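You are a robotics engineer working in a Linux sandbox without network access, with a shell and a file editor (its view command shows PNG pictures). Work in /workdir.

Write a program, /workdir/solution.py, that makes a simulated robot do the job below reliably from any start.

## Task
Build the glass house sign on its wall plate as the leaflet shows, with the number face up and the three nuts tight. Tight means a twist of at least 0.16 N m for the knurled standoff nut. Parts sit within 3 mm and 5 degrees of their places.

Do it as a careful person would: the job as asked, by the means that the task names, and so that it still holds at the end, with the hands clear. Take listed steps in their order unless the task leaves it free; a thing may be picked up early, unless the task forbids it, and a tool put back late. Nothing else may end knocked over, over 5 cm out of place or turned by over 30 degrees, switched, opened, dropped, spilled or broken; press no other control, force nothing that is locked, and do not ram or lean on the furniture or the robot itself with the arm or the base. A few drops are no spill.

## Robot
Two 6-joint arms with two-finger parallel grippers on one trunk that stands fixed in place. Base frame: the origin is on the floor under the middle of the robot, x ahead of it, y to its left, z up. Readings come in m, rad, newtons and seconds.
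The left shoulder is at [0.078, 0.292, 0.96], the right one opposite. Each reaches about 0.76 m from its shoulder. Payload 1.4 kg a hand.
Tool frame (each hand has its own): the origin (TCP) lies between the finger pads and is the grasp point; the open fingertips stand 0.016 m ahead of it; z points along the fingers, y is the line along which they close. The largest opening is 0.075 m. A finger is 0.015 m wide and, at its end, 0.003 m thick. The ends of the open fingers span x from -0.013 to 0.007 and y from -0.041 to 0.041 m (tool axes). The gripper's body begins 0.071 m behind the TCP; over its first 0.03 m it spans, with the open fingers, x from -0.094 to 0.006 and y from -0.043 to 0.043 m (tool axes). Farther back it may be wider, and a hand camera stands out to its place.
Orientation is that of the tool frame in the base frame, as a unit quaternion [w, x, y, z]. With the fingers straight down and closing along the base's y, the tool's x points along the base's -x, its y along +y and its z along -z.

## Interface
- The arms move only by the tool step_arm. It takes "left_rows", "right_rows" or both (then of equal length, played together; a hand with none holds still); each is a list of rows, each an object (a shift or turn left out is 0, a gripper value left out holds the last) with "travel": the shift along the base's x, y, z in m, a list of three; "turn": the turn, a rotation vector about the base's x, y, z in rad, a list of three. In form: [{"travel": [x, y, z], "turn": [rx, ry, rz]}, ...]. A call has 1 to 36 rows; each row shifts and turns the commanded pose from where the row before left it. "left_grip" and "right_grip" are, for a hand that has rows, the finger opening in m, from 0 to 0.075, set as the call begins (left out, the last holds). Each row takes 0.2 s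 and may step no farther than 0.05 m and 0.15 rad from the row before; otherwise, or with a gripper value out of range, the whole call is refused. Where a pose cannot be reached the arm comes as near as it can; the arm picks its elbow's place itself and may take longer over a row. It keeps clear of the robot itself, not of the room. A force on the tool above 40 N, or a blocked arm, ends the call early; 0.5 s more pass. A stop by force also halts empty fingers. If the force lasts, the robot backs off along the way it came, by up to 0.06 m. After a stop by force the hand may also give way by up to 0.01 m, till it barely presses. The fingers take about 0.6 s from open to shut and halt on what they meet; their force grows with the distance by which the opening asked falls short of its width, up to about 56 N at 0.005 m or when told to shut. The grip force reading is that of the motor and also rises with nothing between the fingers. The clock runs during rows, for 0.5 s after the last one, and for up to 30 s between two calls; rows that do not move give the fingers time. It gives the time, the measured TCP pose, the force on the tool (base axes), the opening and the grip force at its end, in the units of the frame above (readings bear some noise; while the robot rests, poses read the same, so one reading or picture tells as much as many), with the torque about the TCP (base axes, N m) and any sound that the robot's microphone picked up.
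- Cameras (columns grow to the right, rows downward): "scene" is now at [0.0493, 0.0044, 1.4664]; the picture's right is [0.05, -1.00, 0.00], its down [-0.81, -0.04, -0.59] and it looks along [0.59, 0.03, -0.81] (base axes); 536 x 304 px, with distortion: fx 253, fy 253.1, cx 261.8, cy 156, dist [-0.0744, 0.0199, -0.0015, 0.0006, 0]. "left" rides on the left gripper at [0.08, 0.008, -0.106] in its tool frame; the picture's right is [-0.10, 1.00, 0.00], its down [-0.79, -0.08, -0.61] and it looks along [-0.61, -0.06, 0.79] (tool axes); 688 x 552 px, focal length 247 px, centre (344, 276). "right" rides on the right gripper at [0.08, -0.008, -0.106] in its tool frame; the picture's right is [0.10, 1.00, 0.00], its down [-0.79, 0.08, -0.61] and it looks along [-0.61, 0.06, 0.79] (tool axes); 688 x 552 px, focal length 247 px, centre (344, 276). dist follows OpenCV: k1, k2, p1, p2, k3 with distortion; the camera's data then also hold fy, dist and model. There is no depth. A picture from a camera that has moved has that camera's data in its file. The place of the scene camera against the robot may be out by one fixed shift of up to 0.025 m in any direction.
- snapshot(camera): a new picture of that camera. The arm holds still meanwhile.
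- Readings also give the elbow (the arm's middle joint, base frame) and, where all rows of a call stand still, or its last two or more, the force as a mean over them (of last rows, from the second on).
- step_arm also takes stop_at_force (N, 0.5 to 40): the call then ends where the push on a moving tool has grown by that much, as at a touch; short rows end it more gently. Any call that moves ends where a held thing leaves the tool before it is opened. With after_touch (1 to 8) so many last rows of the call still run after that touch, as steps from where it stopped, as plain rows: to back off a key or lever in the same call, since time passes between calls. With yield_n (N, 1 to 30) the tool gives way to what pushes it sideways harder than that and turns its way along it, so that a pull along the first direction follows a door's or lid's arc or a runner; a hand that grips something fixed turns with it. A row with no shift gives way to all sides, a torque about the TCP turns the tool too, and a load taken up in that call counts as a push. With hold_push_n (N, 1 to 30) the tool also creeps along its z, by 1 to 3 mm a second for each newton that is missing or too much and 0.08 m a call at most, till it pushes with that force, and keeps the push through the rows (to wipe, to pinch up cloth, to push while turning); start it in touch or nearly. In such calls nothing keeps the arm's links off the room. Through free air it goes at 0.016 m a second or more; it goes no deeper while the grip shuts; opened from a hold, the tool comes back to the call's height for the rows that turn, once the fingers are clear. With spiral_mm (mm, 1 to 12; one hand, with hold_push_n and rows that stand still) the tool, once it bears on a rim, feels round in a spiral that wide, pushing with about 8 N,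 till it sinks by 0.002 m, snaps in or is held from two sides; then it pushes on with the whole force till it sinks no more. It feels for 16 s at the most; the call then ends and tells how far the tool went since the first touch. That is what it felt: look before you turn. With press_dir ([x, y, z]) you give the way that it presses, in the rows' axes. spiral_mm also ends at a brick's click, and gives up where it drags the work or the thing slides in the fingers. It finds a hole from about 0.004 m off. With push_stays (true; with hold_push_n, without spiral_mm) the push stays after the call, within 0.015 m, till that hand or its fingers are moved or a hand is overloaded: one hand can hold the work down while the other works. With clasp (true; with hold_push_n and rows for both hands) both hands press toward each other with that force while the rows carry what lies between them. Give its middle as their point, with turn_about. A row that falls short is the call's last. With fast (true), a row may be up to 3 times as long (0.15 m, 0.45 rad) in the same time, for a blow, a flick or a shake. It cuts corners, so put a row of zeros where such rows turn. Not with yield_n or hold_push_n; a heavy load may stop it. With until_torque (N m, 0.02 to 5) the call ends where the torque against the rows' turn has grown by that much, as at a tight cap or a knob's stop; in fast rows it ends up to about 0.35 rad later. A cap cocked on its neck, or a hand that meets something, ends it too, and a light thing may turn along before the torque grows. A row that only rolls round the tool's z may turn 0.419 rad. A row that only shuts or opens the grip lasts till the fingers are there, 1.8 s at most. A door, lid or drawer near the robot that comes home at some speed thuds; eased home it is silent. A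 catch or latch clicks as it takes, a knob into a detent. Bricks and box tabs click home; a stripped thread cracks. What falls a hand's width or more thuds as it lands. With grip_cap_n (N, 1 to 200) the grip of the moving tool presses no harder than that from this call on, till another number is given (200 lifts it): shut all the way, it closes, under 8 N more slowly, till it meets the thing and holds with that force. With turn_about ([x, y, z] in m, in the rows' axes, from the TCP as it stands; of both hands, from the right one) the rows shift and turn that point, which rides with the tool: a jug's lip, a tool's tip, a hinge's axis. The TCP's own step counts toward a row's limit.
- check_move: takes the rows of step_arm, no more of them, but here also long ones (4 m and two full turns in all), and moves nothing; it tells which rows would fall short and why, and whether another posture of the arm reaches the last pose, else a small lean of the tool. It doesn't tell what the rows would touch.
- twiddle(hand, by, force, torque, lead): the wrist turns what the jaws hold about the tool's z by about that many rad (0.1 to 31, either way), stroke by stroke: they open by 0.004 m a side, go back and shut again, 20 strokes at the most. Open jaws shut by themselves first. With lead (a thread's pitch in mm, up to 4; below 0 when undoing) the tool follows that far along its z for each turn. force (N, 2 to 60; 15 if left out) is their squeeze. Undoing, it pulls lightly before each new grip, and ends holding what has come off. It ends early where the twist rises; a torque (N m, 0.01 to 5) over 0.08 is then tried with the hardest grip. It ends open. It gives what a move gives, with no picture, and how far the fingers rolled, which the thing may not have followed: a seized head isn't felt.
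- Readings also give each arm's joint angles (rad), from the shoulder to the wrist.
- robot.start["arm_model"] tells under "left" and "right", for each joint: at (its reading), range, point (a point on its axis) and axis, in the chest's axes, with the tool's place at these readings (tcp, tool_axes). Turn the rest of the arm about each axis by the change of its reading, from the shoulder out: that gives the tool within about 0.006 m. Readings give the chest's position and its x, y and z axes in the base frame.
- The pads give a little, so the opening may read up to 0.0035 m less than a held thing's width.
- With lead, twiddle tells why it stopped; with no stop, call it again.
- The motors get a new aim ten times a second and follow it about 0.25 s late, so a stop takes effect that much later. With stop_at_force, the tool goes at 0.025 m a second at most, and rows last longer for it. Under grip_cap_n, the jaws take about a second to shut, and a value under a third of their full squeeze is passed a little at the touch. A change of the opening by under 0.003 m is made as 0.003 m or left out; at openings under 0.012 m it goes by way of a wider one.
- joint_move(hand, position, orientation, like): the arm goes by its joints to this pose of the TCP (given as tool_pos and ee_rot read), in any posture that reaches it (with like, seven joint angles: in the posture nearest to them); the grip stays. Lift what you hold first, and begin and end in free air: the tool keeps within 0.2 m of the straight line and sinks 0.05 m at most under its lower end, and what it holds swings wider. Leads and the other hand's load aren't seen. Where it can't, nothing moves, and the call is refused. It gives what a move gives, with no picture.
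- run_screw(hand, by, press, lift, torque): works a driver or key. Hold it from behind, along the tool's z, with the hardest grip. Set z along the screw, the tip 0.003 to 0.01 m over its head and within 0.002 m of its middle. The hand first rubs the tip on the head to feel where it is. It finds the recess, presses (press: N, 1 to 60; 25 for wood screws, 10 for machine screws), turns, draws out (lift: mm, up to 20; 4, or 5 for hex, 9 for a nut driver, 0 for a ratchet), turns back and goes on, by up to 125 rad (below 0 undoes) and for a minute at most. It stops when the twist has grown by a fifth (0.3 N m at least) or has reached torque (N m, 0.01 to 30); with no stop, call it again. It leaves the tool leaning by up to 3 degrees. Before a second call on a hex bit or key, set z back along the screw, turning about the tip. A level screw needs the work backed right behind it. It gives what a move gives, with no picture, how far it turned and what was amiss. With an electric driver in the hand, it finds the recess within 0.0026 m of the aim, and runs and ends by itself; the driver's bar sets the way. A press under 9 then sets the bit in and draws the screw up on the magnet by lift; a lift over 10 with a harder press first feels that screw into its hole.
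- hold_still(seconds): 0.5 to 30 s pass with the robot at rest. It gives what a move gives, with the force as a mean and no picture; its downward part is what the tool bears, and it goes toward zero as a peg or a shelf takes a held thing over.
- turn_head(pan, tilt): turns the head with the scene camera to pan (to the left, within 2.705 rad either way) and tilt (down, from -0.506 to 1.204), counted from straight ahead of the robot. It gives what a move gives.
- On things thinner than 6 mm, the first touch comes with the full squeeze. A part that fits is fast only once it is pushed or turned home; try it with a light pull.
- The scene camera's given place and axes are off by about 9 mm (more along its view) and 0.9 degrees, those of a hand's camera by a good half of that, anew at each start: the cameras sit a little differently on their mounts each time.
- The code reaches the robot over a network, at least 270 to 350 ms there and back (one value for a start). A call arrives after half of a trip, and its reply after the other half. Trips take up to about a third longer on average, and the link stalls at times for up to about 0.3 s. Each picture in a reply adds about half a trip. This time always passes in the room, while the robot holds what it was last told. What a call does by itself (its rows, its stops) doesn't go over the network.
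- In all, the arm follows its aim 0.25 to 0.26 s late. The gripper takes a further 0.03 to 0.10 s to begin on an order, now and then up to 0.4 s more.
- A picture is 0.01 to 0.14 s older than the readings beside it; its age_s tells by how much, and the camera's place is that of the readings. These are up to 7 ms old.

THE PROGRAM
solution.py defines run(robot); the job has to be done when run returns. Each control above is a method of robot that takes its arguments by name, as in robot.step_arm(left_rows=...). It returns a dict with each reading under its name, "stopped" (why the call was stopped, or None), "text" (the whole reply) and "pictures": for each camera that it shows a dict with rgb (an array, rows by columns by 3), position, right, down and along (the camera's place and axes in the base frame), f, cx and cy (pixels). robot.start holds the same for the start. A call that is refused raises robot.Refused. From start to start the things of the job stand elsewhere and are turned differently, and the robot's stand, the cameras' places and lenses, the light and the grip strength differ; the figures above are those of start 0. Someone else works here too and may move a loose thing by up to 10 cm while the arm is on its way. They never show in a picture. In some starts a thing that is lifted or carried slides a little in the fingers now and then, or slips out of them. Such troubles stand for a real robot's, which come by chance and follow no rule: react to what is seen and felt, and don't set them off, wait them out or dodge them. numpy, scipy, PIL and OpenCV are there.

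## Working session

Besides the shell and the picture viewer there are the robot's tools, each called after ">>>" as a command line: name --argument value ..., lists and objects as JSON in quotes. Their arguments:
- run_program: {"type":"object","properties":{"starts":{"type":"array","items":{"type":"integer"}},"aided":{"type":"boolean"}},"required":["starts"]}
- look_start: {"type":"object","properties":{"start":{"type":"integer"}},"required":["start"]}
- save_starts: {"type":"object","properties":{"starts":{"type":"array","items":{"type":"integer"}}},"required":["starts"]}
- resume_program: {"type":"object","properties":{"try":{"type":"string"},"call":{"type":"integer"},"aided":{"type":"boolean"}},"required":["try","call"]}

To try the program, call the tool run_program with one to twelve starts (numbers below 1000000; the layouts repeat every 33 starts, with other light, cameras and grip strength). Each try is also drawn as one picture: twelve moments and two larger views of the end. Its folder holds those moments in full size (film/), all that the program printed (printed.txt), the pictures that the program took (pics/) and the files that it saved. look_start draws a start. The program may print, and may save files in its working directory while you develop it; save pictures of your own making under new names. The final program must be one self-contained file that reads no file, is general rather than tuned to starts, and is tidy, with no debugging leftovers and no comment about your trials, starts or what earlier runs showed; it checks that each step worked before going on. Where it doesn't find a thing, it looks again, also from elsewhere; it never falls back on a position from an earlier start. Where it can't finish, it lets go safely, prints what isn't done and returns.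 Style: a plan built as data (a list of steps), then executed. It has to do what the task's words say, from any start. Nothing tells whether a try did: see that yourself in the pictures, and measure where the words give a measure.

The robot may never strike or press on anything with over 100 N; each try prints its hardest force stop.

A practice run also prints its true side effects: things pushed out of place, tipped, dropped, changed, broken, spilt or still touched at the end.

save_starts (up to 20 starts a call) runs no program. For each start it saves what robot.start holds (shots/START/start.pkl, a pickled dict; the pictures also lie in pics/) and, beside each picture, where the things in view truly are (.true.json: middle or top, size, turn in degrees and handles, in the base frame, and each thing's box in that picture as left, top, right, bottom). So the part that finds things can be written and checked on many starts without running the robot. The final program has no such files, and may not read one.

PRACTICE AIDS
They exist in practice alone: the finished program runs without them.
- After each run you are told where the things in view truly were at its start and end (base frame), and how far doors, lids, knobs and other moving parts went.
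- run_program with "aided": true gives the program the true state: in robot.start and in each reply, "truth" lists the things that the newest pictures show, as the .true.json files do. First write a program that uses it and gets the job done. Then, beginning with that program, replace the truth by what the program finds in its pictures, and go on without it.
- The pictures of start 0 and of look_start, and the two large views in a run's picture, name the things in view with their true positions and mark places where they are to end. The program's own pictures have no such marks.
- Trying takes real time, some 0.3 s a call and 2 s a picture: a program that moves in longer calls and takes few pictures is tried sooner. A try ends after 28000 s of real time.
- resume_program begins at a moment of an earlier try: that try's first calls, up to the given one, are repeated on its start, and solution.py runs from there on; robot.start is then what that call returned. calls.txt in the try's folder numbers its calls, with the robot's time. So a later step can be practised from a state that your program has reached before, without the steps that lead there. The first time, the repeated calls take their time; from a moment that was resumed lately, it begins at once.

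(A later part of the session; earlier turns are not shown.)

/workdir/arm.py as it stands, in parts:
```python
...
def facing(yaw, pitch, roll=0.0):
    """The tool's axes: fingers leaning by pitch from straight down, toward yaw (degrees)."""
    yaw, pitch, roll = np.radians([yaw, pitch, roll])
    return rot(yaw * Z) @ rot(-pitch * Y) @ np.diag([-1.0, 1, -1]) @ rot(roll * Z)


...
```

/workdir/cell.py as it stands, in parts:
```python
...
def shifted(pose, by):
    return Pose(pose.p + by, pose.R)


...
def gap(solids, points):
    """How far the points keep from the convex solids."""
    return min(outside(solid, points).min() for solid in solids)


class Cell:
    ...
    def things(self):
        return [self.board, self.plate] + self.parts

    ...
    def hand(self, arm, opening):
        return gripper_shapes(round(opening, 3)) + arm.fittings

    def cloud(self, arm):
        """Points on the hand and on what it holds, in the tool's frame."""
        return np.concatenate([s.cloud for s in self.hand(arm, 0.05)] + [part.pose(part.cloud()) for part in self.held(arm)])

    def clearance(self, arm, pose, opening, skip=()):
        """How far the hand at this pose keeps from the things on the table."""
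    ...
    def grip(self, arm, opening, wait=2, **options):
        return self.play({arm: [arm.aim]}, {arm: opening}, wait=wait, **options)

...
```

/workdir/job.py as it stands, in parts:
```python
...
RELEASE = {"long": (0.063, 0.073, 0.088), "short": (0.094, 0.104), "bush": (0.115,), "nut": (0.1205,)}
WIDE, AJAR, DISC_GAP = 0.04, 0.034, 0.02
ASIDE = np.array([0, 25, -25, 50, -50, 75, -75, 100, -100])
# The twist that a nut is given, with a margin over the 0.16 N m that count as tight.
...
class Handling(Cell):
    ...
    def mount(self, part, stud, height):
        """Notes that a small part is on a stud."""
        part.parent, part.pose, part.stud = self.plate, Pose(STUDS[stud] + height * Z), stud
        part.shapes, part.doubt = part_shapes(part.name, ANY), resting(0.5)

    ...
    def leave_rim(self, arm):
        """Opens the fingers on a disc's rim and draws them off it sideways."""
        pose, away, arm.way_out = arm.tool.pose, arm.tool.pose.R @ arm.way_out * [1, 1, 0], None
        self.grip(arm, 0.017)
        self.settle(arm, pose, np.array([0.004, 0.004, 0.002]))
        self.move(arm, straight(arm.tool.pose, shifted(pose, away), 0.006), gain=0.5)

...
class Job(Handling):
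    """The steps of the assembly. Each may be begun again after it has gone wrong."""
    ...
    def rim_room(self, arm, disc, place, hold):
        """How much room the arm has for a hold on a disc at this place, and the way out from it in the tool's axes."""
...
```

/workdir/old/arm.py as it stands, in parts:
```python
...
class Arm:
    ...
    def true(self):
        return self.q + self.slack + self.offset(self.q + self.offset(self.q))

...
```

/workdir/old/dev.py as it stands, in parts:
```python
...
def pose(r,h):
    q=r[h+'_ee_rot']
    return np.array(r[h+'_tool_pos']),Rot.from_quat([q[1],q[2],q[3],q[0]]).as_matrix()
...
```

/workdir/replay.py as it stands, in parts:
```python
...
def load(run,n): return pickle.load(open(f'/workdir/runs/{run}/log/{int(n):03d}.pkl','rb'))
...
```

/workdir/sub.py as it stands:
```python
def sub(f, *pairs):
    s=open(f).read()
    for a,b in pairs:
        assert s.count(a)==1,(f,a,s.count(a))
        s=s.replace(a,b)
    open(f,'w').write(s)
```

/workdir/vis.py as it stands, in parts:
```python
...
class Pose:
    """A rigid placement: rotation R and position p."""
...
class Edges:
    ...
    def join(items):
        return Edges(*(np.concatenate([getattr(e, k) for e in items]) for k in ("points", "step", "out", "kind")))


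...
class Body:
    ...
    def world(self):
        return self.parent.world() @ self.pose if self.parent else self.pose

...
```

```bash
cd /workdir && sed -n 360,720p job.py; cat t_dry.py sub.py
```

```text
        over gives the tool's pose for a height of the part; holes are pairs of a point on the part and its stud."""
        drop = self.misses(part, holes)[1].mean() - height
        for _ in range(4):
            move = over(self.misses(part, holes)[1].mean()).minus(arm.tool.pose) * np.repeat([0.85, 0.6], 3)
            self.nudge(arm, move - slide(drop * Z), gain=0)
            off, heights = self.misses(part, holes)
            self.report("down", part, holes)  # DEV
            if heights.max() < enough or off > 0.003:
                break
            drop = 0.0018

    def report(self, what, part, holes):  # DEV
        place = self.plate.world().inv() @ part.world()  # DEV
        note("  " + what, *[fmt(place(point) - STUDS[stud]) for point, stud in holes], truth(self, part) if what != "down" else "")  # DEV
  # DEV
    def thread(self, arm, part, over, holes, sunk):
        """Gets a held part so far down over the studs' tips, beginning again where it stays on top of them."""
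        top = STUD_TOP + FOOT[part.name]
        self.watch(arm, part, tag="over")
        for _ in range(10):
            self.move(arm, straight(arm.tool.pose, over(top + 0.005)), gain=0.7)
            for _ in range(4):
                self.watch(arm, part, tag="aim")
                self.report("aim", part, holes)  # DEV
                off, heights = self.misses(part, holes)
                if off < 0.0018 and np.ptp(heights) < 0.003:
                    break
                self.nudge(arm, over(top + 0.004).minus(arm.tool.pose) * np.repeat([0.85, 0.6], 3))
            self.lower(arm, part, over, holes, top - 0.0045, top - sunk - 0.0005)
            if self.misses(part, holes)[1].max() < top - 0.001:
                self.watch(arm, part, tag="fed")
                self.report("fed", part, holes)  # DEV
                off, heights = self.misses(part, holes)
                if heights.max() < top - sunk and off < (0.002 if len(holes) == 1 else 0.004):
                    return
            self.rise(arm, 0.012, gain=0.7)
            self.plate.doubt = self.plate.doubt + resting(0.5, 0.5)
        raise Trouble(f"the {part.name} doesn't go over the stud")

    def slip_on(self, kind, stud):
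        """Sees to it that a barrel, a bush or a nut is on a stud, first setting it upright if it has fallen over."""
        for _ in range(6):
            for part in list(self.lost):
                self.search(part)
            if self.mounted(kind, stud):
                return
            part = next(p for p in self.parts if p.name == kind and p.stud is None)
            plan = self.plan_grasp(part, stud) if part.axis()[2] > 0.7 else None
            if plan:
                self.carry(part, stud, *plan)
                return
            arm, R, opening, put = self.plan_shift(part)
            self.pick(arm, part, R, opening)
            self.put_down(arm, part, put)
        raise Trouble(f"the {kind} doesn't come to stand")

    def carry(self, part, stud, arm, pitch, take, put, release):
        """Takes an upright part and puts it on a stud, while the other hand's camera watches from the side."""
        kind, other, R = part.name, self.other(arm), facing(put, pitch)
        note("plan", kind, stud, arm.side, pitch, round(take), round(put), release)  # DEV
        self.pick(arm, part, facing(take, pitch))

        def over(height):
            upright = rot(np.cross(R @ part.pose.R[:, 2], Z)) @ R
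            return arm.eased(Pose(self.stud(stud, height) - upright @ part.pose.p, upright), self.stud(stud, height))

        top = STUD_TOP + FOOT[kind]
        watch = self.watch_pose(arm, [over(top + 0.02), over(top - 0.02)], self.stud(stud, STUD_TOP), 0.045)
        self.travel({arm: over(top + 0.018), other: watch}, {other: OPEN})
        self.thread(arm, part, over, [(0 * X, stud)], 0.0014 if kind == "nut" else 0.0025)
        self.move(arm, swing(arm.tool.pose, self.stud(stud, STUD_TOP), -20) if kind == "nut" else straight(arm.tool.pose, over(release), 0.008))
        self.mount(part, stud, STUD_TOP - 0.0025 if kind == "nut" else SEAT[kind])
        self.rise(arm, 0.025, grip=AJAR, pause=3)
        self.plate.doubt = self.plate.doubt + resting(0.5, 0.5)
        part.doubt = part.doubt + spread([0, 0, 1], 0)
        views = self.look([arm, other], {part: [lattice((slide(Z), 0.004, 0.001))]}, tag="done")
        note("  done", fmt(part.pose.p - STUDS[stud]), "%.2f" % (agreement(views, [part]) or 0), truth(self, part), truth(self, self.plate), fmt(self.plate.pose.minus(Pose())))  # DEV
        self.expect(part, views, 0.3)
        if kind not in TWO_ENDED:
            self.mount(part, stud, SEAT[kind])

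    def rim_room(self, arm, disc, place, hold):
        """How much room the arm has for a hold on a disc at this place, and the way out from it in the tool's axes."""
        arm.load = (WEIGHT[disc.name], hold.inv().p)
        room = arm.room([place @ hold, shifted(place @ hold, 0.06 * Z)], -0.05)
        arm.load = (0.0, 0 * X)
        rim = hold.inv()(disc.cloud())
        if room < -0.05 or gap(self.hand(arm, DISC_GAP), rim) < 0.003 or self.clearance(arm, place @ hold, DISC_GAP, [disc]) < 0.0035:
            return -1, None
        best = (-1, None)
        for angle in np.radians([0, 30, -30, 60, -60]):
            way = hold.R.T @ rot(angle * Z) @ unit(hold([-0.003, 0, 0.008]) * [1, 1, 0])
            out = next((d * way for d in np.arange(0.03, 0.075, 0.004) if gap(self.hand(arm, 0), rim - d * way) > 0.011), None)
            if out is not None and all(self.clearance(arm, place @ hold @ Pose(f * out), DISC_GAP, [disc]) > 0.004 for f in (1, 0.5)):
                best = max(best, (min(room, arm.room([place @ hold @ Pose(out)]), 0.08), out), key=lambda item: item[0])
        return best

    def plan_disc(self, disc):
        """Chooses a hand and a hold on a disc's rim that serve both where it lies and over the studs.

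        Where none does, the plan is to turn the disc first where it lies."""
        places = {"here": Pose(disc.world().p), "there": Pose(self.plate.world()(SEAT[disc.name] * Z))}
        angle = heading(self.plate.world().R[:, 0]) - heading(disc.world().R[:, 0])

        def hold(yaw, aside, roll):
            R, inward = facing(yaw, 90, roll), rot(np.radians(yaw + aside) * Z) @ X
            return Pose(HEIGHT[disc.name] / 2 * Z - (RADIUS[disc.name] - 0.014) * inward - R @ [-0.003, 0, 0.008], R)

        @lru_cache(None)
        def room(place, arm, *how):
            return self.rim_room(arm, disc, places[place], hold(*how))

        def awkward(choice):
            arm, yaw, aside, _ = choice
            across = (places["here"].p[1] - places["there"].p[1]) * arm.sign < -0.05
            return abs(yaw - np.mean([arm.bearing(place.p) for place in places.values()])) / 30 + abs(aside) / 25 + 2 * across

        choices = sorted(product(self.arms, range(-85, 86, 5), range(-100, 101, 20), (-90, 90)), key=awkward)

        def find(end, by, spare):
            for arm, yaw, *how in choices:
                start, stop = ("here", arm, yaw, *how), (end, arm, yaw + 5 * round(by / 5), *how)
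                if room(*stop)[0] > spare and room(*start)[0] > spare:
                    note("   hold", end, round(by), arm.side, yaw, *how, "%.2f %.2f" % (room(*start)[0], room(*stop)[0]))  # DEV
                    pose = disc.world().inv() @ places["here"] @ hold(yaw, *how)
                    return DiscPlan(arm, pose, room(*start)[1], room(*stop)[1], by if end == "here" else None)
            return None

        for spare, may_turn in ((0.07, False), (0.04, False), (0.07, True), (0.04, True), (0, False), (-0.04, False)):
            for first in (15, -15, 30, -30, 45, -45, 60, -60) if may_turn and disc.parent is self.board else (0,):
                plan = find("there", angle - first, spare)
                plan = find("here", first, spare) if plan and first else plan
                if plan:
                    return plan
        raise Trouble(f"no hand can take the {disc.name} disc to the studs")

    def disc(self, kind):
        return next(part for part in self.parts if part.name == kind)

    def lay_disc(self, kind):
        """Sees to it that a disc lies on the barrels."""
        for part in list(self.lost):
            self.search(part)
        disc = self.disc(kind)
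        if disc.parent is self.plate:
            return
        plan = self.plan_disc(disc)
        for _ in range(3):
            if plan.turn is None:
                self.carry_disc(disc, plan)
                return
            self.take_rim(disc, plan, 200)
            disc.hand_over(plan.arm.tool, disc.doubt)
            self.move(plan.arm, swing(plan.arm.tool.pose, disc.world().p, plan.turn), pace=0.012)
            self.leave_disc(plan.arm, disc, self.board, POST_TOP)
            self.peer(disc.world().p)
            plan = self.plan_disc(disc)
        raise Trouble(f"the {kind} disc doesn't come to lie handily")

    def carry_disc(self, disc, plan):
        """Takes a disc by its rim and lowers it over the three studs, while the other hand's camera watches."""
        kind, arm, other = disc.name, plan.arm, self.other(plan.arm)
        holes = [(point, stud) for stud, point in enumerate(STUDS)]

        def over(height):
            place = self.plate.world() @ Pose(height * Z)
            return arm.eased(place @ disc.pose.inv(), place.p)

        self.take_rim(disc, plan, 200)
        disc.hand_over(arm.tool, spread([1, 0.7, 1], [1.5, 0.7, 1.5]))
        arm.load = (WEIGHT[kind], disc.pose.p)
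        self.rise(arm, 0.04, gain=0.9, wait=1)
        self.look([arm], {disc: []}, tag="disc up")
        watch = self.watch_pose(arm, [over(STUD_TOP + 0.03), over(SEAT[kind])], self.plate.world()(STUD_TOP * Z), 0.12)
        self.travel({arm: over(STUD_TOP + 0.03), other: watch}, {other: OPEN}, pace=0.025)
        self.thread(arm, disc, over, holes, 0.003)
        self.move(arm, straight(arm.tool.pose, over(SEAT[kind] + 0.006), 0.006))
        for _ in range(7):
            self.watch(arm, disc, tag="disc low")
            self.report("low", disc, holes)  # DEV
            off, heights = self.misses(disc, holes)
            if off < (0.0007 if kind == "clear" else 0.0012) and heights.min() < SEAT[kind] + 0.002:
                break
            self.nudge(arm, over(max(heights.mean() - 0.003, SEAT[kind] + 0.0012)).minus(arm.tool.pose) * np.repeat([0.8, 0.5], 3))
        arm.load = (0.0, 0 * X)
        self.move(arm, [over(SEAT[kind] + 0.001)], pace=0.005)
        self.watch(arm, disc, tag="disc down")
        self.report("set", disc, holes)  # DEV
        arm.way_out = plan.way_out
        self.leave_disc(arm, disc, self.plate, SEAT[kind])
        views = self.look([arm, other], {disc: [lattice((slide(X), 0.004, 0.001), (slide(Y), 0.004, 0.001), (turn(Z), 0.06, 0.02))]}, tag="disc done")
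        self.report("done", disc, holes)  # DEV
        self.expect(disc, views, 0.35)

    def gauge(self, kind):
        """How far the highest of the three mounted parts of a kind stands over its seat, seen from both sides."""
        views = self.peer(self.plate.world()(SEAT["nut"] * Z))
        heights = []
        for stud in range(3):
            part = self.mounted(kind, stud)
            others = [View(view.picture, view.camera, [b for b in view.bodies if b is not part]) for view in views]
            best = self.on_stud(others, kind, stud)
            heights.append(self.plate.world().inv()(best.pose.p)[2])
            note("  gauge", kind, stud, "%.1f %.0f %.2f" % (heights[-1] * 1e3, *best[:2]), truth(self, part))  # DEV
            self.mount(part, stud, heights[-1])
        return max(heights) - SEAT[kind]

    def seat_bushes(self):
        """Where a bush rests on the glass beside its hole, jiggles the clear disc till the bush drops in."""
        disc = self.disc("clear")
        for reach in (0.002, 0.003, 0.004, None):
            if self.gauge("bush") < FOOT["bush"] / 2:
                for stud in range(3):
                    self.mount(self.mounted("bush", stud), stud, SEAT["bush"])
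                return
            if reach:
                plan = self.plan_disc(disc)
                arm = plan.arm
                self.take_rim(disc, plan, 25)
                middle, grasp = disc.world(), disc.world().inv() @ arm.tool.pose
                moves = [slide(X), slide(Y), turn(15 * Z), slide(unit(X + Y)), slide(unit(X - Y))]
                self.move(arm, [middle.moved(way * reach * move) @ grasp for move in moves for way in (1, -1, 0)], pace=0.002)
                self.leave_rim(arm)
                disc.doubt, self.plate.doubt = resting(1, 1), self.plate.doubt + resting(0.7, 0.7)
        raise Trouble("a bush doesn't go into the glass")

    def plan_strokes(self, nut):
        """Chooses the hand, its lean and the widest range of yaws in which it can turn a nut."""
        choices = []
        points = [self.stud(nut.stud, height) for height in (STUD_TOP + 0.02, SEAT["nut"])]
        skip = [self.plate] + [part for part in self.parts if part.stud == nut.stud]
        for arm, pitch, spare in product(self.arms, (45, 50, 55, 60, 65), (0.11, 0.07)):
            yaws = []
            for way in (1, -1):
                for yaw in arm.bearing(points[0]) + way * np.arange(0, 41, 5):
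                    poses = [apex_at(point, facing(yaw, pitch)) for point in points]
                    if arm.room(poses, spare) < spare or self.clearance(arm, poses[1], AJAR, skip) < 0.004:
                        break
                    yaws.append(yaw)
            if len(yaws) > 5:
                choices.append((np.ptp(yaws) - pitch / 2 + 500 * spare, arm.side, pitch, max(yaws), min(yaws)))
        if not choices:
            raise Trouble("no hand can turn the nut")
        _, side, pitch, first, last = max(choices)
        note("strokes", side, pitch, round(first), round(last))  # DEV
        return self.arms[side == "right"], pitch, first, last

    def screw_on(self, stud):
        """Puts a nut on a stud, runs it down with light strokes of the hand and pulls it tight with a firm grip."""
        self.slip_on("nut", stud)
        nut = self.mounted("nut", stud)
        arm, pitch, first, last = self.plan_strokes(nut)
        descent = 0.001 * (first - last) / 360

        def at(yaw):
            return apex_at(self.stud(stud, nut.pose.p[2] + 0.004), facing(yaw, pitch))

        def round_to(end):
            start = heading(arm.tool.pose.R[:, 2])
            return [at(yaw) for yaw in np.linspace(start, end, int(abs(end - start) / 7.5) + 2)[1:]]

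        def see():
            nut.doubt = nut.doubt + spread([0, 0, 1], 0)
            self.expect(nut, self.look([arm], {nut: []}, tag="nut"), 0.2)

        self.visit(arm, shifted(at((first + last) / 2), 0.025 * Z), AJAR)
        see()
        self.move(arm, straight(arm.tool.pose, at((first + last) / 2)), gain=0.7)
        idle, firm_strokes = [], 0
        for stroke in range(int(0.012 / descent)):
            self.move(arm, round_to(first), grip=AJAR, pause=3, pace=0.045, gain=0.5)
            if stroke % 4 == 0 or firm_strokes:
                see()
            self.settle(arm, at(first), 0.003)
            was = nut_yaw(self, nut)  # DEV
            if not firm_strokes and nut.pose.p[2] > SEAT["nut"] + 0.0012 and stroke * descent < 0.0075:
                self.move(arm, round_to(last), grip=0, pause=4, pace=0.045, grip_cap_n=8)
                idle.append(arm.torque[2])
                nut.pose.p[2] -= 0.9 * descent
                note("stroke", stroke, "nut %.0f" % ((nut_yaw(self, nut) - was - 10) % -360 + 10), "est %.1f" % (nut.pose.p[2] * 1e3), arm.torque[2], truth(self, nut))  # DEV
                continue
            firm_strokes += 1
            self.grip(arm, 0, wait=4, grip_cap_n=45 if firm_strokes * descent < 0.002 else 200)
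            if not self.move(arm, round_to(last + 7), pace=0.045, until_torque=TWIST - 0.03):
                self.move(arm, swing(arm.tool.pose, self.stud(stud, STUD_TOP), -7), wait=2)
            # The joints' friction shows in the reading as it did while the nut ran free.
            twist = arm.torque[2] - (np.median(idle) if len(idle) > 2 else 0.12)
            note("firm", stroke, "nut %.0f" % ((nut_yaw(self, nut) - was - 10) % -360 + 10), "est %.1f" % (nut.pose.p[2] * 1e3), arm.torque[2], "twist %.2f" % twist, STATE["reply"][arm.side + "_gripper_force"], truth(self, nut), truth(self, self.plate))  # DEV
            if twist > TWIST:
                self.grip(arm, AJAR, wait=4)
                self.rise(arm, 0.025)
                self.plate.doubt = self.plate.doubt + resting(0.7, 1.5)
                return
        raise Trouble("the nut doesn't come tight")

    def inspect(self):
        """Checks that the nuts are all the way down."""
        if self.gauge("nut") > 0.0025:
            raise Trouble("a nut stands high on its stud")

    def stand_clear(self):
        self.travel({arm: self.park(arm) for arm in self.arms}, {arm: OPEN for arm in self.arms})


PLAN = ([("find the board", Job.find_board), ("check the hand cameras", Job.calibrate), ("look over the kit", Job.survey)]
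        + [(f"long barrel on stud {i + 1}", Job.slip_on, "long", i) for i in range(3)]
        + [("green disc", Job.lay_disc, "green")]
        + [(f"short barrel on stud {i + 1}", Job.slip_on, "short", i) for i in range(3)]
        + [("clear disc, number up", Job.lay_disc, "clear")]
        + [(f"bush on stud {i + 1}", Job.slip_on, "bush", i) for i in range(3)]
        + [("bushes down in the glass", Job.seat_bushes)]
        + [(f"nut tight on stud {i + 1}", Job.screw_on, i) for i in range(3)]
        + [("last look at the sign", Job.inspect)])


def attempt(job, name, action, *arguments):
    """Tells whether an action went through, and prints why if it didn't."""
    try:
        action(job, *arguments)
    except (Trouble, job.robot.Refused) as trouble:
        print(f"{name}: {trouble}")
        note("TROUBLE", name, trouble, STATE["reply"].get("time"))  # DEV
        dump(job)  # DEV
        return False
    return True


def carry_out(job, step):
    """Tries a step several times, and frees the hands after each try that goes wrong."""
    for _ in range(4):
        if attempt(job, *step):
            return True
        if not any(attempt(job, "free the hands", Job.free_hands) for _ in range(3)):
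            break
    return False


def run(robot):
    job = Job(robot)
    for i, step in enumerate(PLAN):
        note("##", i, step[0])  # DEV
        if not carry_out(job, step):
            print("Not done: " + "; ".join(name for name, *_ in PLAN[i:]))
            break
        checkpoint(job, "%02d" % i)  # DEV
    else:
        print("The sign is built and its nuts are tight.")
    attempt(job, "stand clear", Job.stand_clear)
import sys,time,pickle,types,json,glob
import job,cell,devlog
from job import *
V=len(sys.argv)>2
job.note=cell.note=lambda *a: print('   ',*a) if a[0]=='unreachable' or V and a[0].split()[0] in ('hold','strokes') else None
job.checkpoint=lambda *a:None; job.dump=lambda *a:None
STATE['reply']={'left_gripper_force':0,'right_gripper_force':0}
class Dry(Job):
    high=1; rows=0; worst=1
    def play(self,aims,grips=None,gain=0,wait=0,**o):
        self.rows+=max(len(a.rows(v)) for a,v in aims.items())+wait+5
        for arm,a in aims.items():
            arm.aim=a[-1]; arm.q=a[-1]+arm.sag(a[-1]); arm.tool.pose=arm.chain(arm.q)[0]
            arm.torque=np.array([0,0,0.5 if 'until_torque' in o else 0.1])
            if grips and arm in grips:
                g=grips[arm]
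                if g==0:
                    p=min(self.parts,key=lambda p:np.linalg.norm(p.middle()-arm.tool.pose([0,0,.01]))-(RADIUS[p.name] if p.name in POSTS and abs(arm.tool.pose.R[2,1])>.7 else 0)); g=p.width(arm.tool.pose.R)
                arm.opening=g
        return True
    def look(self,arms,seek=None,tag=''): return []
    def expect(self,*a): pass
    def on_stud(self,views,kind,stud):
        h=0.0038 if kind=='bush' and self.high>0 else 0; self.high-=kind=='bush'
        return Match(100,.9,Pose(self.stud(stud,SEAT[kind]+h)))
job.agreement=lambda *a:1
import arm as A
A.FRICTION[:]=0; A.PLAY[:]=0
L=[(.5,0),(.5,.1),(.55,0),(.55,.05),(.6,-.1),(.6,.1),(.65,-.05),(.65,.1),(.5,-.1),(.6,0)]
for C in L[int(sys.argv[1])::2]:
    r=types.SimpleNamespace(start=pickle.load(open('shots/0/start.pkl','rb')),Refused=ZeroDivisionError)
    c=Dry(r); c.board.pose=Pose([*C,0.76]); t=time.time()
    ok=all(carry_out(c,s) for s in PLAN[2:])
    for o in OUTLOOKS: attempt(c,'outlook',Job.look_out,*o)
    attempt(c,'clear',Job.stand_clear)
    print(C,ok,'sim %.0f cpu %.0f'%(c.rows*.2,time.time()-t))
def sub(f, *pairs):
    s=open(f).read()
    for a,b in pairs:
        assert s.count(a)==1,(f,a,s.count(a))
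        s=s.replace(a,b)
    open(f,'w').write(s)
```

```bash
cd /workdir && export OMP_NUM_THREADS=1 && cat > t_disc3.py <<'E'
import sys,time,pickle,types
import job,cell,devlog
from job import *
r=types.SimpleNamespace(start=pickle.load(open('shots/0/start.pkl','rb')),Refused=ZeroDivisionError)
c=Job(r); c.board.pose=Pose([float(sys.argv[1]),float(sys.argv[2]),0.76])
kind=sys.argv[3]
for k in ('long',)+(('short',) if kind=='clear' else ()):
    for i in range(3): c.mount(next(p for p in c.parts if p.name==k and p.stud is None),i,SEAT[k])
if kind=='clear':
    g=c.disc('green'); g.parent=c.plate; g.pose=Pose(SEAT['green']*Z)
disc=c.disc(kind)
def hold(yaw, aside, roll):
    R, inward = facing(yaw, 90, roll), rot(np.radians(yaw + aside) * Z) @ X
    return Pose(HEIGHT[disc.name] / 2 * Z - (RADIUS[disc.name] - 0.014) * inward - R @ [-0.003, 0, 0.008], R)
places = {"here": Pose(disc.world().p), "there": Pose(c.plate.world()(SEAT[disc.name] * Z))}
for arm in c.arms:
  for roll in (-90,90):
    for yaw in range(-85,86,10):
      out=[]
      for aside in range(-100,101,20):
        h=hold(yaw,aside,roll); s=''
        for pl in places.values():
            arm.load = (WEIGHT[disc.name], h.inv().p)
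            room = arm.room([pl @ h, shifted(pl @ h, 0.06 * Z)], -0.05)
            arm.load=(0,0*X)
            if room<-0.05: s+='.'; continue
            if gap(c.hand(arm, DISC_GAP), h.inv()(disc.cloud()))<0.003: s+='r'; continue
            if c.clearance(arm, pl @ h, DISC_GAP, [disc]) < 0.0035: s+='c'; continue
            rr=c.rim_room(arm,disc,pl,h)
            s+= 'x' if rr[1] is None else '-' if rr[0]<0 else str(int(rr[0]*100))
        out.append(s)
      if any(s!='..' for s in out): print(arm.side[0],roll,'%4d'%yaw,' '.join(out))
E
python t_disc3.py 0.5 0 clear
```

```text
l -90  -85 .c .c .c .c cx cx cc cc cc cc rr
l -90  -75 .c .c cc cc c8 cc cc cc cc cc rr
l -90  -65 .c cc cc cc cc cc c. c. c. x. rr
l -90  -55 cc cc cc cc c. c. c. x. c. x. r.
l -90  -45 rr cc c. c. c. c. x. c. x. c. r.
l -90  -35 cc c. c. c. c. c. c. c. c. x. r.
l -90  -25 c. c. c. c. c. c. c. c. c. c. r.
l -90  -15 c. c. x. c. c. c. c. c. c. x. .r
l -90   -5 8. x. c. c. c. c. c. c. c. .c .r
l -90    5 8. 8. c. c. c. c. c. .c .c .c .r
l -90   15 x. c. c. c. c. .. .3 .c .c .c .r
l -90   25 r. c. .. .. .- .- .1 .c .c .c .r
l -90   35 .r .c .. .. .. .. .. .. .. .c .r
l 90  -85 .r cc cc cc c- c- c. c. c. c. c.
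l 90  -75 rr cc cc cc c. c. c. c. c. c. c.
l 90  -65 rr cc cc c. c. c. c. c. c. c. c.
l 90  -55 rr c. c. c. c. c. c. c. c. c. c.
l 90  -45 rr c. c. c. c. c. c. c. c. c. c.
l 90  -35 r. c. c. c. c. c. c. c. c. c. .c
l 90  -25 r. c. c. c. c. c. c. c. c. .c .c
l 90  -15 r. x. c. c. c. c. c. .c .c .c .r
l 90   -5 rr 8. c. c. c. .. .1 .c .c .c .c
l 90    5 .r xc c. .c .0 .8 .8 .c .c .c .c
l 90   15 .r .c .c .c .8 .8 .8 .c .c .c .c
l 90   25 .r .c .c .c .2 .- .0 .c .c .c .c
l 90   35 .r .. .. .. .. .. .. .. .. .. ..
r -90  -55 c. c. .. .. .. .. .. .. .. .. ..
r -90  -45 r. c. c. c. c. c. .. .. .. .. ..
r -90  -35 c. c. c. c. .. .. .. .. .. .. .r
r -90  -25 cc cc .c .c .0 .- .2 .c .c .c .r
r -90  -15 .c .c .c .c .8 .8 .8 .c .c .c .r
r -90   -5 .c .c .c .c .8 .8 .1 .c .. .c .r
r -90    5 .c .c .c .c .1 .. .. .. .. .. .r
r -90   15 .c .c .c .c .. .. .. .. .. .. ..
r -90   25 .r .c .. .. .. .. .. .. .. .. ..
r -90   35 .r .. .. .. .. .. .. .. .. .. ..
r -90   45 .. .. .. .. .. .. .. .. .. .. .r
r -90   55 .. .. .. .. .. .. .. .. .. .. .r
r -90   65 .. .. .. .. .. .. .. .. -c 3c rr
r -90   75 .. .. .. .. .. .. .. .c .c -c rr
r -90   85 .. .. .. .. .. .- .- .c .c .c .r
r 90  -55 r. c. .. .. .. .. .. .. .. .. ..
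r 90  -45 r. c. .. .. .. .. .. .. .. .. ..
r 90  -35 .r .. .. .. .. .. .. .. .. .c .c
r 90  -25 .r .c .c .c .1 .- .- .. .. .. ..
r 90  -15 .r .c .c .c .3 .. .. .. .. .. ..
r 90   -5 .r .c .c .c .. .. .. .. .. .. ..
r 90    5 .r .c .. .. .. .. .. .. .. .. ..
r 90   15 .r .. .. .. .. .. .. .. .. .. ..
r 90   35 .. .. .. .. .. .. .. .. .. .. -c
r 90   45 .. .. .. .. .. .. .. .. 1. 7c 8c
r 90   55 .. .. .. .. .. .. 0. 8c 8c 8c rr
r 90   65 .r .. .. .. -. -c -c 1c 5c 8c rr
r 90   75 rr .c .c .c .c .c .8 .c .c .c cc
r 90   85 .r .c .c .c .c .x .x .c .c .c .c
```

```bash
cd /workdir && export OMP_NUM_THREADS=1 && cat >> t_disc3.py <<'E'
print()
arm=c.arms[1]
def which(arm,pose,opening):
    solids=c.hand(arm,opening); res=[]
    for b in c.things():
        if b is disc: continue
        pl=b.world()
        for k,s in enumerate(b.solids()):
            for j,h in enumerate(solids):
                d=min(gap([s],pl.inv()(pose(h.cloud))),gap([h],pose.inv()(pl(s.cloud))))
                res.append((round(d*1e3,1),b.name,k,j))
    return sorted(res)[:3]
for how in ((55,40,90),(55,60,90),(65,60,90),(65,80,90),(55,80,90),(45,80,90),(60,40,90),(60,60,90),(65,40,90),(70,20,90)):
    h=hold(*how)
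    print(how,[which(arm,pl@h,DISC_GAP) for pl in places.values()])
E
python t_disc3.py 0.5 0 clear | tail -11
```

```text
(55, 40, 90) [[(17.5, 'board', 6, 4), (17.6, 'board', 2, 0), (17.6, 'board', 2, 2)], [(1.6, 'board', 2, 4), (3.3, 'green', 0, 0), (10.5, 'green', 0, 1)]]
(55, 60, 90) [[(17.5, 'board', 6, 4), (18.2, 'board', 2, 0), (18.2, 'board', 2, 2)], [(2.2, 'green', 0, 0), (4.6, 'board', 2, 4), (4.7, 'green', 0, 1)]]
(65, 60, 90) [[(17.5, 'board', 6, 4), (18.5, 'board', 2, 0), (18.5, 'board', 2, 2)], [(2.3, 'green', 0, 0), (5.9, 'green', 0, 1), (11.6, 'board', 2, 5)]]
(65, 80, 90) [[(17.5, 'board', 6, 4), (23.5, 'board', 6, 1), (24.4, 'board', 2, 0)], [(0.8, 'green', 0, 0), (0.8, 'green', 0, 1), (11.6, 'board', 2, 5)]]
(55, 80, 90) [[(17.5, 'board', 6, 4), (23.5, 'board', 6, 1), (24.6, 'board', 2, 0)], [(0.2, 'green', 0, 1), (0.8, 'green', 0, 0), (11.6, 'board', 2, 5)]]
(45, 80, 90) [[(17.5, 'board', 6, 4), (23.5, 'board', 6, 1), (24.2, 'board', 2, 0)], [(0.5, 'green', 0, 1), (0.7, 'green', 0, 0), (3.3, 'board', 2, 4)]]
(60, 40, 90) [[(16.8, 'board', 2, 0), (16.8, 'board', 2, 2), (17.5, 'board', 6, 4)], [(1.6, 'board', 2, 4), (3.2, 'green', 0, 0), (11.3, 'green', 0, 1)]]
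(60, 60, 90) [[(17.5, 'board', 6, 4), (17.6, 'board', 2, 0), (17.6, 'board', 2, 2)], [(2.1, 'green', 0, 0), (5.3, 'green', 0, 1), (11.6, 'board', 2, 5)]]
(65, 40, 90) [[(17.1, 'board', 2, 0), (17.1, 'board', 2, 2), (17.5, 'board', 6, 4)], [(3.1, 'green', 0, 0), (9.9, 'board', 2, 4), (11.0, 'green', 0, 1)]]
(70, 20, 90) [[(22.0, 'board', 6, 4), (22.5, 'board', 2, 0), (22.5, 'board', 2, 2)], [(4.0, 'green', 0, 0), (7.4, 'board', 2, 4), (11.6, 'board', 2, 5)]]
```

```bash
cd /workdir && export OMP_NUM_THREADS=1 && python - <<'E'
from sub import sub
sub('job.py',("0.04, 0.034, 0.02\n","0.04, 0.034, 0.017\n"),("self.grip(arm, 0.017)","self.grip(arm, DISC_GAP)"),
("DISC_GAP, [disc]) < 0.0035:","DISC_GAP, [disc]) < 0.003:"),("DISC_GAP, [disc]) > 0.004 for f","DISC_GAP, [disc]) > 0.003 for f"))
E
sed -i 's/< 0.0035: s+=/< 0.003: s+=/' t_disc3.py; python t_disc3.py 0.5 0 clear | grep "^r" & python t_disc3.py 0.5 0.1 green | grep "^[lr]" > tmp/g.txt; wait; cat tmp/g.txt
```

```text
r -90  -55 c. c. .. .. .. .. .. .. .. .. ..
r -90  -45 r. c. c. c. c. c. .. .. .. .. ..
r -90  -35 c. c. c. c. .. .. .. .. .. .. .r
r -90  -25 cc cc .3 .c .0 .- .2 .6 .c .c .r
r -90  -15 .c .c .8 .c .8 .8 .8 .8 .c .c .r
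r -90   -5 .c .c .c .8 .8 .8 .1 .- .. .c .r
r -90    5 .c .c .c .8 .1 .. .. .. .. .. .r
r -90   15 .c .c .4 .- .. .. .. .. .. .. ..
r -90   25 .r .c .. .. .. .. .. .. .. .. ..
r -90   35 .r .. .. .. .. .. .. .. .. .. ..
r -90   45 .. .. .. .. .. .. .. .. .. .. .r
r -90   55 .. .. .. .. .. .. .. .. .. .. .r
r -90   65 .. .. .. .. .. .. .. .. -c 3c rr
r -90   75 .. .. .. .. .. .. .. .- .c -c rr
r -90   85 .. .. .. .. .. .- .- .x .c .c .r
r 90  -55 r. c. .. .. .. .. .. .. .. .. ..
r 90  -45 r. c. .. .. .. .. .. .. .. .. ..
r 90  -35 .r .. .. .. .. .. .. .. .. .c .c
r 90  -25 .r .c .c .c .1 .- .- .. .. .. ..
r 90  -15 .r .c .c .c .3 .. .. .. .. .. ..
r 90   -5 .r .c .c .- .. .. .. .. .. .. ..
r 90    5 .r .c .. .. .. .. .. .. .. .. ..
r 90   15 .r .. .. .. .. .. .. .. .. .. ..
r 90   35 .. .. .. .. .. .. .. .. .. .. -c
r 90   45 .. .. .. .. .. .. .. .. 1. 7c 8c
r 90   55 .. .. .. .. .. .. 0. 8c 86 8c rr
r 90   65 .r .. .. .. -. -c -c 18 58 8c rr
r 90   75 rr .c .c .- .c .x .8 .8 .8 .c cc
r 90   85 .r .c .c .4 .c .x .x .x .x .c .c
l -90  -85 .c .c .c .c .c .c .c .c .c .c .r
l -90  -75 .c .c .c .c .c .c .c .c .. .. .r
l -90  -65 .c .c .c .c .c .. .. .. .. .. ..
l -90  -55 8c 6c 3c 0. -. -. -. -. .. .. ..
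l -90  -45 8x 8. 8. 8. 3. -. .. .. .. .. ..
l -90  -35 8. 5. 0. .. .. .. .. .. .. .. ..
l -90  -25 -. .. .. .. .. .. .. .. .. .. ..
l -90   25 .. .. .. .. .. .. .. .. .c .c .r
l -90   35 .. .. .. .. .. .. .c .c .c .c .r
l -90   45 .. .. .. .. .. .. .. .. .. .. .r
l -90   65 .. .. .. .. .. .. .. .. c. c. r.
l 90  -85 .r .c .c .c .c .. .. .. .. .. ..
l 90  -75 .r .c .- .. .. .. .. .. .. .. ..
l 90  -55 r. 0. -. .. .. .. .. .. .. .. ..
l 90   -5 .. .. .. .. .. .. .. .. .. .. .c
l 90    5 .. .. .. .. .. .. .. .. .c .c .c
l 90   15 .. .. .. .. .. .. .- .c .c .c .c
l 90   25 .. .. .. .- .0 .7 .c .c .c .c .c
l 90   35 .r .c .- .- .- .- .c .c .c .c cc
l 90   45 .r .. .. .. .. .. .. c. c. c. c.
l 90   55 .. .. .. .. .. c. c. c. c. c. c.
l 90   65 .. .. c. c. .. .. .. c. c. c. c.
r -90  -25 .. .. .. .. .. .. .- .- .1 .c .r
r -90  -15 .. .. .. .c .7 .8 .8 .8 .c .c .r
r -90   -5 .c .c .c .c .8 .8 .8 .c .c .c .r
r -90    5 .c .c .c .8 .8 .8 .8 .c .c .c .r
r -90   15 .c .c .c .8 .8 .8 .c .c .c .c .r
r -90   25 .c .c .8 .8 .4 .- .c .c .c .c .r
r -90   35 .c .c .6 .- .. .. c. c. .c .c .r
r -90   45 .c .3 .- .. c. c. c. c. cc .c .r
r -90   55 .c .- x. c. c. c. c. c. xc .c .r
r -90   65 .c x. c. c. c. c. c. c- cc .c .r
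r -90   75 .- c. c. c. c. c. cc cc .c .c .r
r -90   85 .- c- c- cc cc cc cc .c .c .c .r
r 90  -25 .r .c .c .c .c .- .- .- .2 .c .c
r 90  -15 .r .c .c .c .c .8 .8 .8 .c .c .c
r 90   -5 .r .c .c .c .8 .8 .4 .1 .c .c .c
r 90    5 .r .c .c .c .5 .- .. .. .. .c .c
r 90   15 .r .c .c .2 .- .. c. x. 8. x. .c
r 90   25 .r .c .1 .. c. c. c. x. c. cc .c
r 90   35 .r .c .- x. c. c. x. c. c. cc .c
r 90   45 .r .c x- x. x. c. c. cc cc cc .c
r 90   55 .r .c 7- x. c. cc cc cc cc .c .c
r 90   65 .r .c cc cc cc cc cc .c .c .c .c
r 90   75 .r .c .c cc cc .c .c .c .c .c .c
r 90   85 .r .c .c .c .c .c .c .c .c .c .c
```

```bash
cd /workdir && export OMP_NUM_THREADS=1 && python - <<'E'
import json,glob,collections
L=collections.defaultdict(list)
for s in range(33):
    fs=glob.glob(f'shots/{s}/pics/*scene*.true.json')
    t=json.load(open(fs[0]))
    t=t if isinstance(t,list) else t.get('things',t)
    b=[x for x in t if 'board' in x['name']][0]
    c=b.get('centre') or b.get('middle')
    L[(round(c[0]+.02,2),round(c[1],2))].append(s)
for k in sorted(L): print(k,L[k])
E
(time python t_dry.py 0 v) > tmp/d0.txt 2>&1 & (time python t_dry.py 1 v) > tmp/d1.txt 2>&1; wait; cat tmp/d0.txt tmp/d1.txt
```

```text
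       hold there -15 right 10 0 -90 0.08 0.08
       hold here 15 right 35 -40 90 0.08 0.08
       hold there -15 right 10 0 -90 0.08 0.08
       hold there 0 right 60 60 90 0.08 0.08
       hold there 0 left 5 0 90 0.08 0.08
    strokes right 45 71 -9
    strokes right 45 80 0
    strokes right 45 72 -8
(0.5, 0) True sim 979 cpu 21
       hold there 0 left -65 -60 90 0.08 0.08
       hold there 0 right 55 60 90 0.08 0.08
       hold there 0 left 0 0 90 0.08 0.08
    strokes right 55 69 -11
    strokes right 45 76 -4
    strokes right 45 69 -11
(0.55, 0) True sim 949 cpu 17
       hold there 0 left -50 20 -90 0.07 0.08
       hold there 0 right 40 40 90 0.08 0.08
       hold there 0 left -35 0 -90 0.08 0.08
    strokes right 55 59 -21
    strokes right 45 65 -15
    strokes right 45 57 -23
    unreachable [0.5984 0.2023 0.9469] [ 0.1182  1.1272  0.2436  1.4027  1.1886 -0.7697]
outlook: the left hand can't reach [0.6  0.2  0.95]
(0.6, -0.1) True sim 957 cpu 14
       hold there 0 left -35 0 -90 0.08 0.08
       hold there 0 right 35 0 90 0.08 0.07
       hold there 0 left -30 0 -90 0.08 0.08
    strokes right 60 41 16
    strokes right 60 67 -13
    strokes right 50 60 -20
    unreachable [0.6073 0.0807 0.9469] [0.391  1.0136 0.5233 1.0824 1.6352 0.112 ]
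outlook: the left hand can't reach [0.61 0.08 0.95]
    unreachable [0.6484 0.2523 0.9469] [ 0.0193  1.0505  0.4731  1.2851  1.155  -0.8694]
outlook: the left hand can't reach [0.65 0.25 0.95]
(0.65, -0.05) True sim 1135 cpu 10
       hold there -15 right -10 0 -90 0.08 0.07
       hold here 15 right 5 0 -90 0.08 0.08
       hold there -15 right -10 0 -90 0.08 0.07
       hold there 15 right 45 60 90 0.08 0.08
       hold here -15 right 50 80 90 0.08 0.08
       hold there 15 right 45 60 90 0.08 0.08
       hold there 0 left -15 0 90 0.08 0.08
    strokes right 45 62 -18
    strokes right 45 70 -10
    strokes right 45 61 -19
(0.5, -0.1) True sim 1004 cpu 37

real	1m39.006s
user	1m38.012s
sys	0m0.258s
       hold there 0 right 50 -60 90 0.04 -0.04
       hold there 0 right 65 40 90 0.08 0.08
       hold there 0 right 15 0 -90 0.08 0.08
    strokes left 45 18 -62
    strokes left 45 19 -61
    strokes right 45 81 1
(0.5, 0.1) True sim 960 cpu 24
       hold there -15 left -60 -40 90 0.08 0.08
       hold here 15 left -55 -40 -90 0.08 0.08
       hold there -15 left -60 -40 90 0.08 0.08
       hold there 0 right 65 40 90 0.08 0.08
       hold there 0 right 10 0 -90 0.08 0.08
    strokes left 45 15 -65
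    strokes left 45 16 -64
    strokes right 45 73 -7
(0.55, 0.05) True sim 978 cpu 27
       hold there 0 left -45 -40 -90 0.08 0.08
       hold there 0 right 55 -20 90 0.08 0.08
       hold there 0 right 35 0 -90 0.08 0.08
    strokes left 55 21 -59
    strokes left 45 23 -57
    strokes left 45 15 -65
    unreachable [0.5984 0.4023 0.9469] [-0.265   0.9377  0.6609  1.3418  1.0811 -1.174 ]
outlook: the left hand can't reach [0.6  0.4  0.95]
(0.6, 0.1) True sim 956 cpu 13
       hold there 0 left -35 0 -90 0.08 0.08
       hold there 0 right 40 0 90 0.08 0.08
       hold there 0 right 35 0 -90 0.08 0.08
    strokes left 55 8 -42
    strokes left 45 25 -55
    strokes left 50 17 -63
    unreachable [ 0.6073 -0.0307  0.9469] [0.4724 1.0291 0.5233 1.0714 1.6754 0.1828]
outlook: the right hand can't reach [ 0.61 -0.03  0.95]
    unreachable [0.6484 0.4023 0.9469] [-0.2424  1.0573  0.4858  1.3851  1.085  -1.148 ]
outlook: the left hand can't reach [0.65 0.4  0.95]
(0.65, 0.1) True sim 992 cpu 10
       hold there 0 left -50 20 -90 0.08 0.08
       hold there 0 right 55 -20 90 0.08 0.08
       hold there 0 left -5 0 90 0.08 0.08
    strokes right 55 52 2
    strokes left 45 14 -66
    strokes right 45 66 -14
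    unreachable [0.5984 0.3023 0.9469] [-0.0762  1.3333 -0.1801  1.6971  1.1261 -0.9695]
outlook: the left hand can't reach [0.6  0.3  0.95]
(0.6, 0) True sim 991 cpu 13

real	1m28.093s
user	1m27.547s
sys	0m0.260sTraceback (most recent call last):
  File "<stdin>", line 7, in <module>
IndexError: list index out of range
```

```bash
cd /workdir && ls shots shots/5 shots/5/* pics | head -80
```

```text
shots/5/start.pkl

pics:

shots:
0
1
10
11
12
13
14
15
16
17
18
19
2
20
21
22
23
24
25
26
27
28
29
3
30
31
32
33
34
35
36
4
5
6
7
8
9

shots/5:
pics
start.pkl

shots/5/pics:
000_left.json
000_left.png
000_left.true.json
000_right.json
000_right.png
000_right.true.json
000_scene.json
000_scene.png
000_scene.true.json
```

```bash
cd /workdir && export OMP_NUM_THREADS=1 && python - <<'E'
import json,glob,collections
L=collections.defaultdict(list)
for s in range(33):
    b=[]
    for f in glob.glob(f'shots/{s}/pics/*.true.json'):
        t=json.load(open(f))
        t=t if isinstance(t,list) else t.get('things',t)
        b+=[x for x in t if 'board' in x['name']]
    if not b: print(s,'no board',[x['name'] for x in t]); continue
    b=b[0]
    c=b.get('centre') or b.get('middle')
    L[(round(c[0]+.02,2),round(c[1],2))].append(s)
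for k in sorted(L): print(k,L[k])
E
```

```text
3 no board ['green drilled disc', 'clear number disc', 'long standoff barrel', 'short standoff barrel', 'white nylon bush', 'long standoff barrel', 'short standoff barrel', 'white nylon bush', 'long standoff barrel', 'short standoff barrel', 'white nylon bush', 'knurled standoff nut', 'knurled standoff nut', 'knurled standoff nut']
4 no board ['green drilled disc', 'clear number disc', 'long standoff barrel', 'short standoff barrel', 'white nylon bush', 'long standoff barrel', 'short standoff barrel', 'white nylon bush', 'long standoff barrel', 'short standoff barrel', 'white nylon bush', 'knurled standoff nut', 'knurled standoff nut', 'knurled standoff nut']
5 no board ['green drilled disc', 'clear number disc', 'long standoff barrel', 'short standoff barrel', 'white nylon bush', 'long standoff barrel', 'short standoff barrel', 'white nylon bush', 'long standoff barrel', 'short standoff barrel', 'white nylon bush', 'knurled standoff nut', 'knurled standoff nut', 'knurled standoff nut']
10 no board ['green drilled disc', 'clear number disc', 'long standoff barrel', 'short standoff barrel', 'white nylon bush', 'long standoff barrel', 'short standoff barrel', 'white nylon bush', 'long standoff barrel', 'short standoff barrel', 'white nylon bush', 'knurled standoff nut', 'knurled standoff nut', 'knurled standoff nut']
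14 no board ['green drilled disc', 'clear number disc', 'long standoff barrel', 'short standoff barrel', 'white nylon bush', 'long standoff barrel', 'short standoff barrel', 'white nylon bush', 'short standoff barrel', 'white nylon bush', 'knurled standoff nut', 'knurled standoff nut', 'knurled standoff nut', 'steel wall plate']
15 no board ['green drilled disc', 'clear number disc', 'long standoff barrel', 'short standoff barrel', 'white nylon bush', 'long standoff barrel', 'short standoff barrel', 'white nylon bush', 'long standoff barrel', 'short standoff barrel', 'white nylon bush', 'knurled standoff nut', 'knurled standoff nut', 'knurled standoff nut']
17 no board ['green drilled disc', 'clear number disc', 'long standoff barrel', 'short standoff barrel', 'white nylon bush', 'long standoff barrel', 'short standoff barrel', 'white nylon bush', 'long standoff barrel', 'short standoff barrel', 'white nylon bush', 'knurled standoff nut', 'knurled standoff nut', 'knurled standoff nut']
18 no board ['green drilled disc', 'clear number disc', 'long standoff barrel', 'short standoff barrel', 'white nylon bush', 'long standoff barrel', 'short standoff barrel', 'white nylon bush', 'long standoff barrel', 'short standoff barrel', 'white nylon bush', 'knurled standoff nut', 'knurled standoff nut', 'knurled standoff nut']
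23 no board ['green drilled disc', 'clear number disc', 'long standoff barrel', 'short standoff barrel', 'white nylon bush', 'long standoff barrel', 'short standoff barrel', 'white nylon bush', 'long standoff barrel', 'short standoff barrel', 'white nylon bush', 'knurled standoff nut', 'knurled standoff nut', 'knurled standoff nut']
24 no board ['green drilled disc', 'clear number disc', 'long standoff barrel', 'short standoff barrel', 'white nylon bush', 'long standoff barrel', 'short standoff barrel', 'white nylon bush', 'long standoff barrel', 'short standoff barrel', 'white nylon bush', 'knurled standoff nut', 'knurled standoff nut', 'knurled standoff nut']
25 no board ['green drilled disc', 'clear number disc', 'long standoff barrel', 'short standoff barrel', 'white nylon bush', 'long standoff barrel', 'short standoff barrel', 'white nylon bush', 'long standoff barrel', 'short standoff barrel', 'white nylon bush', 'knurled standoff nut', 'knurled standoff nut', 'knurled standoff nut']
28 no board ['green drilled disc', 'clear number disc', 'long standoff barrel', 'short standoff barrel', 'white nylon bush', 'long standoff barrel', 'short standoff barrel', 'white nylon bush', 'long standoff barrel', 'short standoff barrel', 'white nylon bush', 'knurled standoff nut', 'knurled standoff nut', 'knurled standoff nut']
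30 no board ['green drilled disc', 'clear number disc', 'long standoff barrel', 'short standoff barrel', 'white nylon bush', 'long standoff barrel', 'short standoff barrel', 'white nylon bush', 'long standoff barrel', 'short standoff barrel', 'white nylon bush', 'knurled standoff nut', 'knurled standoff nut', 'knurled standoff nut']
32 no board ['green drilled disc', 'clear number disc', 'long standoff barrel', 'short standoff barrel', 'white nylon bush', 'long standoff barrel', 'short standoff barrel', 'white nylon bush', 'long standoff barrel', 'short standoff barrel', 'white nylon bush', 'knurled standoff nut', 'knurled standoff nut', 'knurled standoff nut']
(0.5, 0.0) [1, 19, 22, 27]
(0.5, 0.1) [26]
(0.55, 0.0) [2, 12]
(0.55, 0.05) [7, 9, 11]
(0.6, -0.05) [20]
(0.6, 0.0) [0, 13, 21, 29]
(0.6, 0.05) [8, 16]
(0.6, 0.1) [6]
(0.65, 0.1) [31]
```

```bash
cd /workdir && export OMP_NUM_THREADS=1 && python - <<'E'
import json,glob,collections
L=collections.defaultdict(list)
for s in range(33):
    b=[]
    for f in glob.glob(f'shots/{s}/pics/*.true.json'):
        t=json.load(open(f))
        t=t if isinstance(t,list) else t.get('things',t)
        b+=[x for x in t if 'green' in x['name']]
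    c=b[0].get('centre') or b[0].get('middle')
    L[(round((c[0]-.02)*20)/20,round((c[1]-.235)*20)/20)].append((s,round(b[0]['yaw'])))
for k in sorted(L): print(k,L[k])
E
```

```text
(0.5, 0.0) [(1, -90), (19, -90), (22, -90), (27, -90)]
(0.5, 0.1) [(26, -90)]
(0.55, 0.0) [(2, -90), (10, -90), (12, -90)]
(0.55, 0.05) [(7, -90), (9, -90), (11, -90), (32, -90)]
(0.6, -0.1) [(3, -90), (23, -90), (30, -90)]
(0.6, -0.05) [(17, -90), (20, -90), (24, -90)]
(0.6, 0.0) [(0, -90), (13, -90), (14, -90), (15, -90), (18, -90), (21, -90), (25, -90), (29, -90)]
(0.6, 0.05) [(8, -90), (16, -90)]
(0.6, 0.1) [(6, -90)]
(0.65, -0.05) [(4, -90), (5, -90)]
(0.65, 0.0) [(28, -90)]
(0.65, 0.1) [(31, -90)]
```

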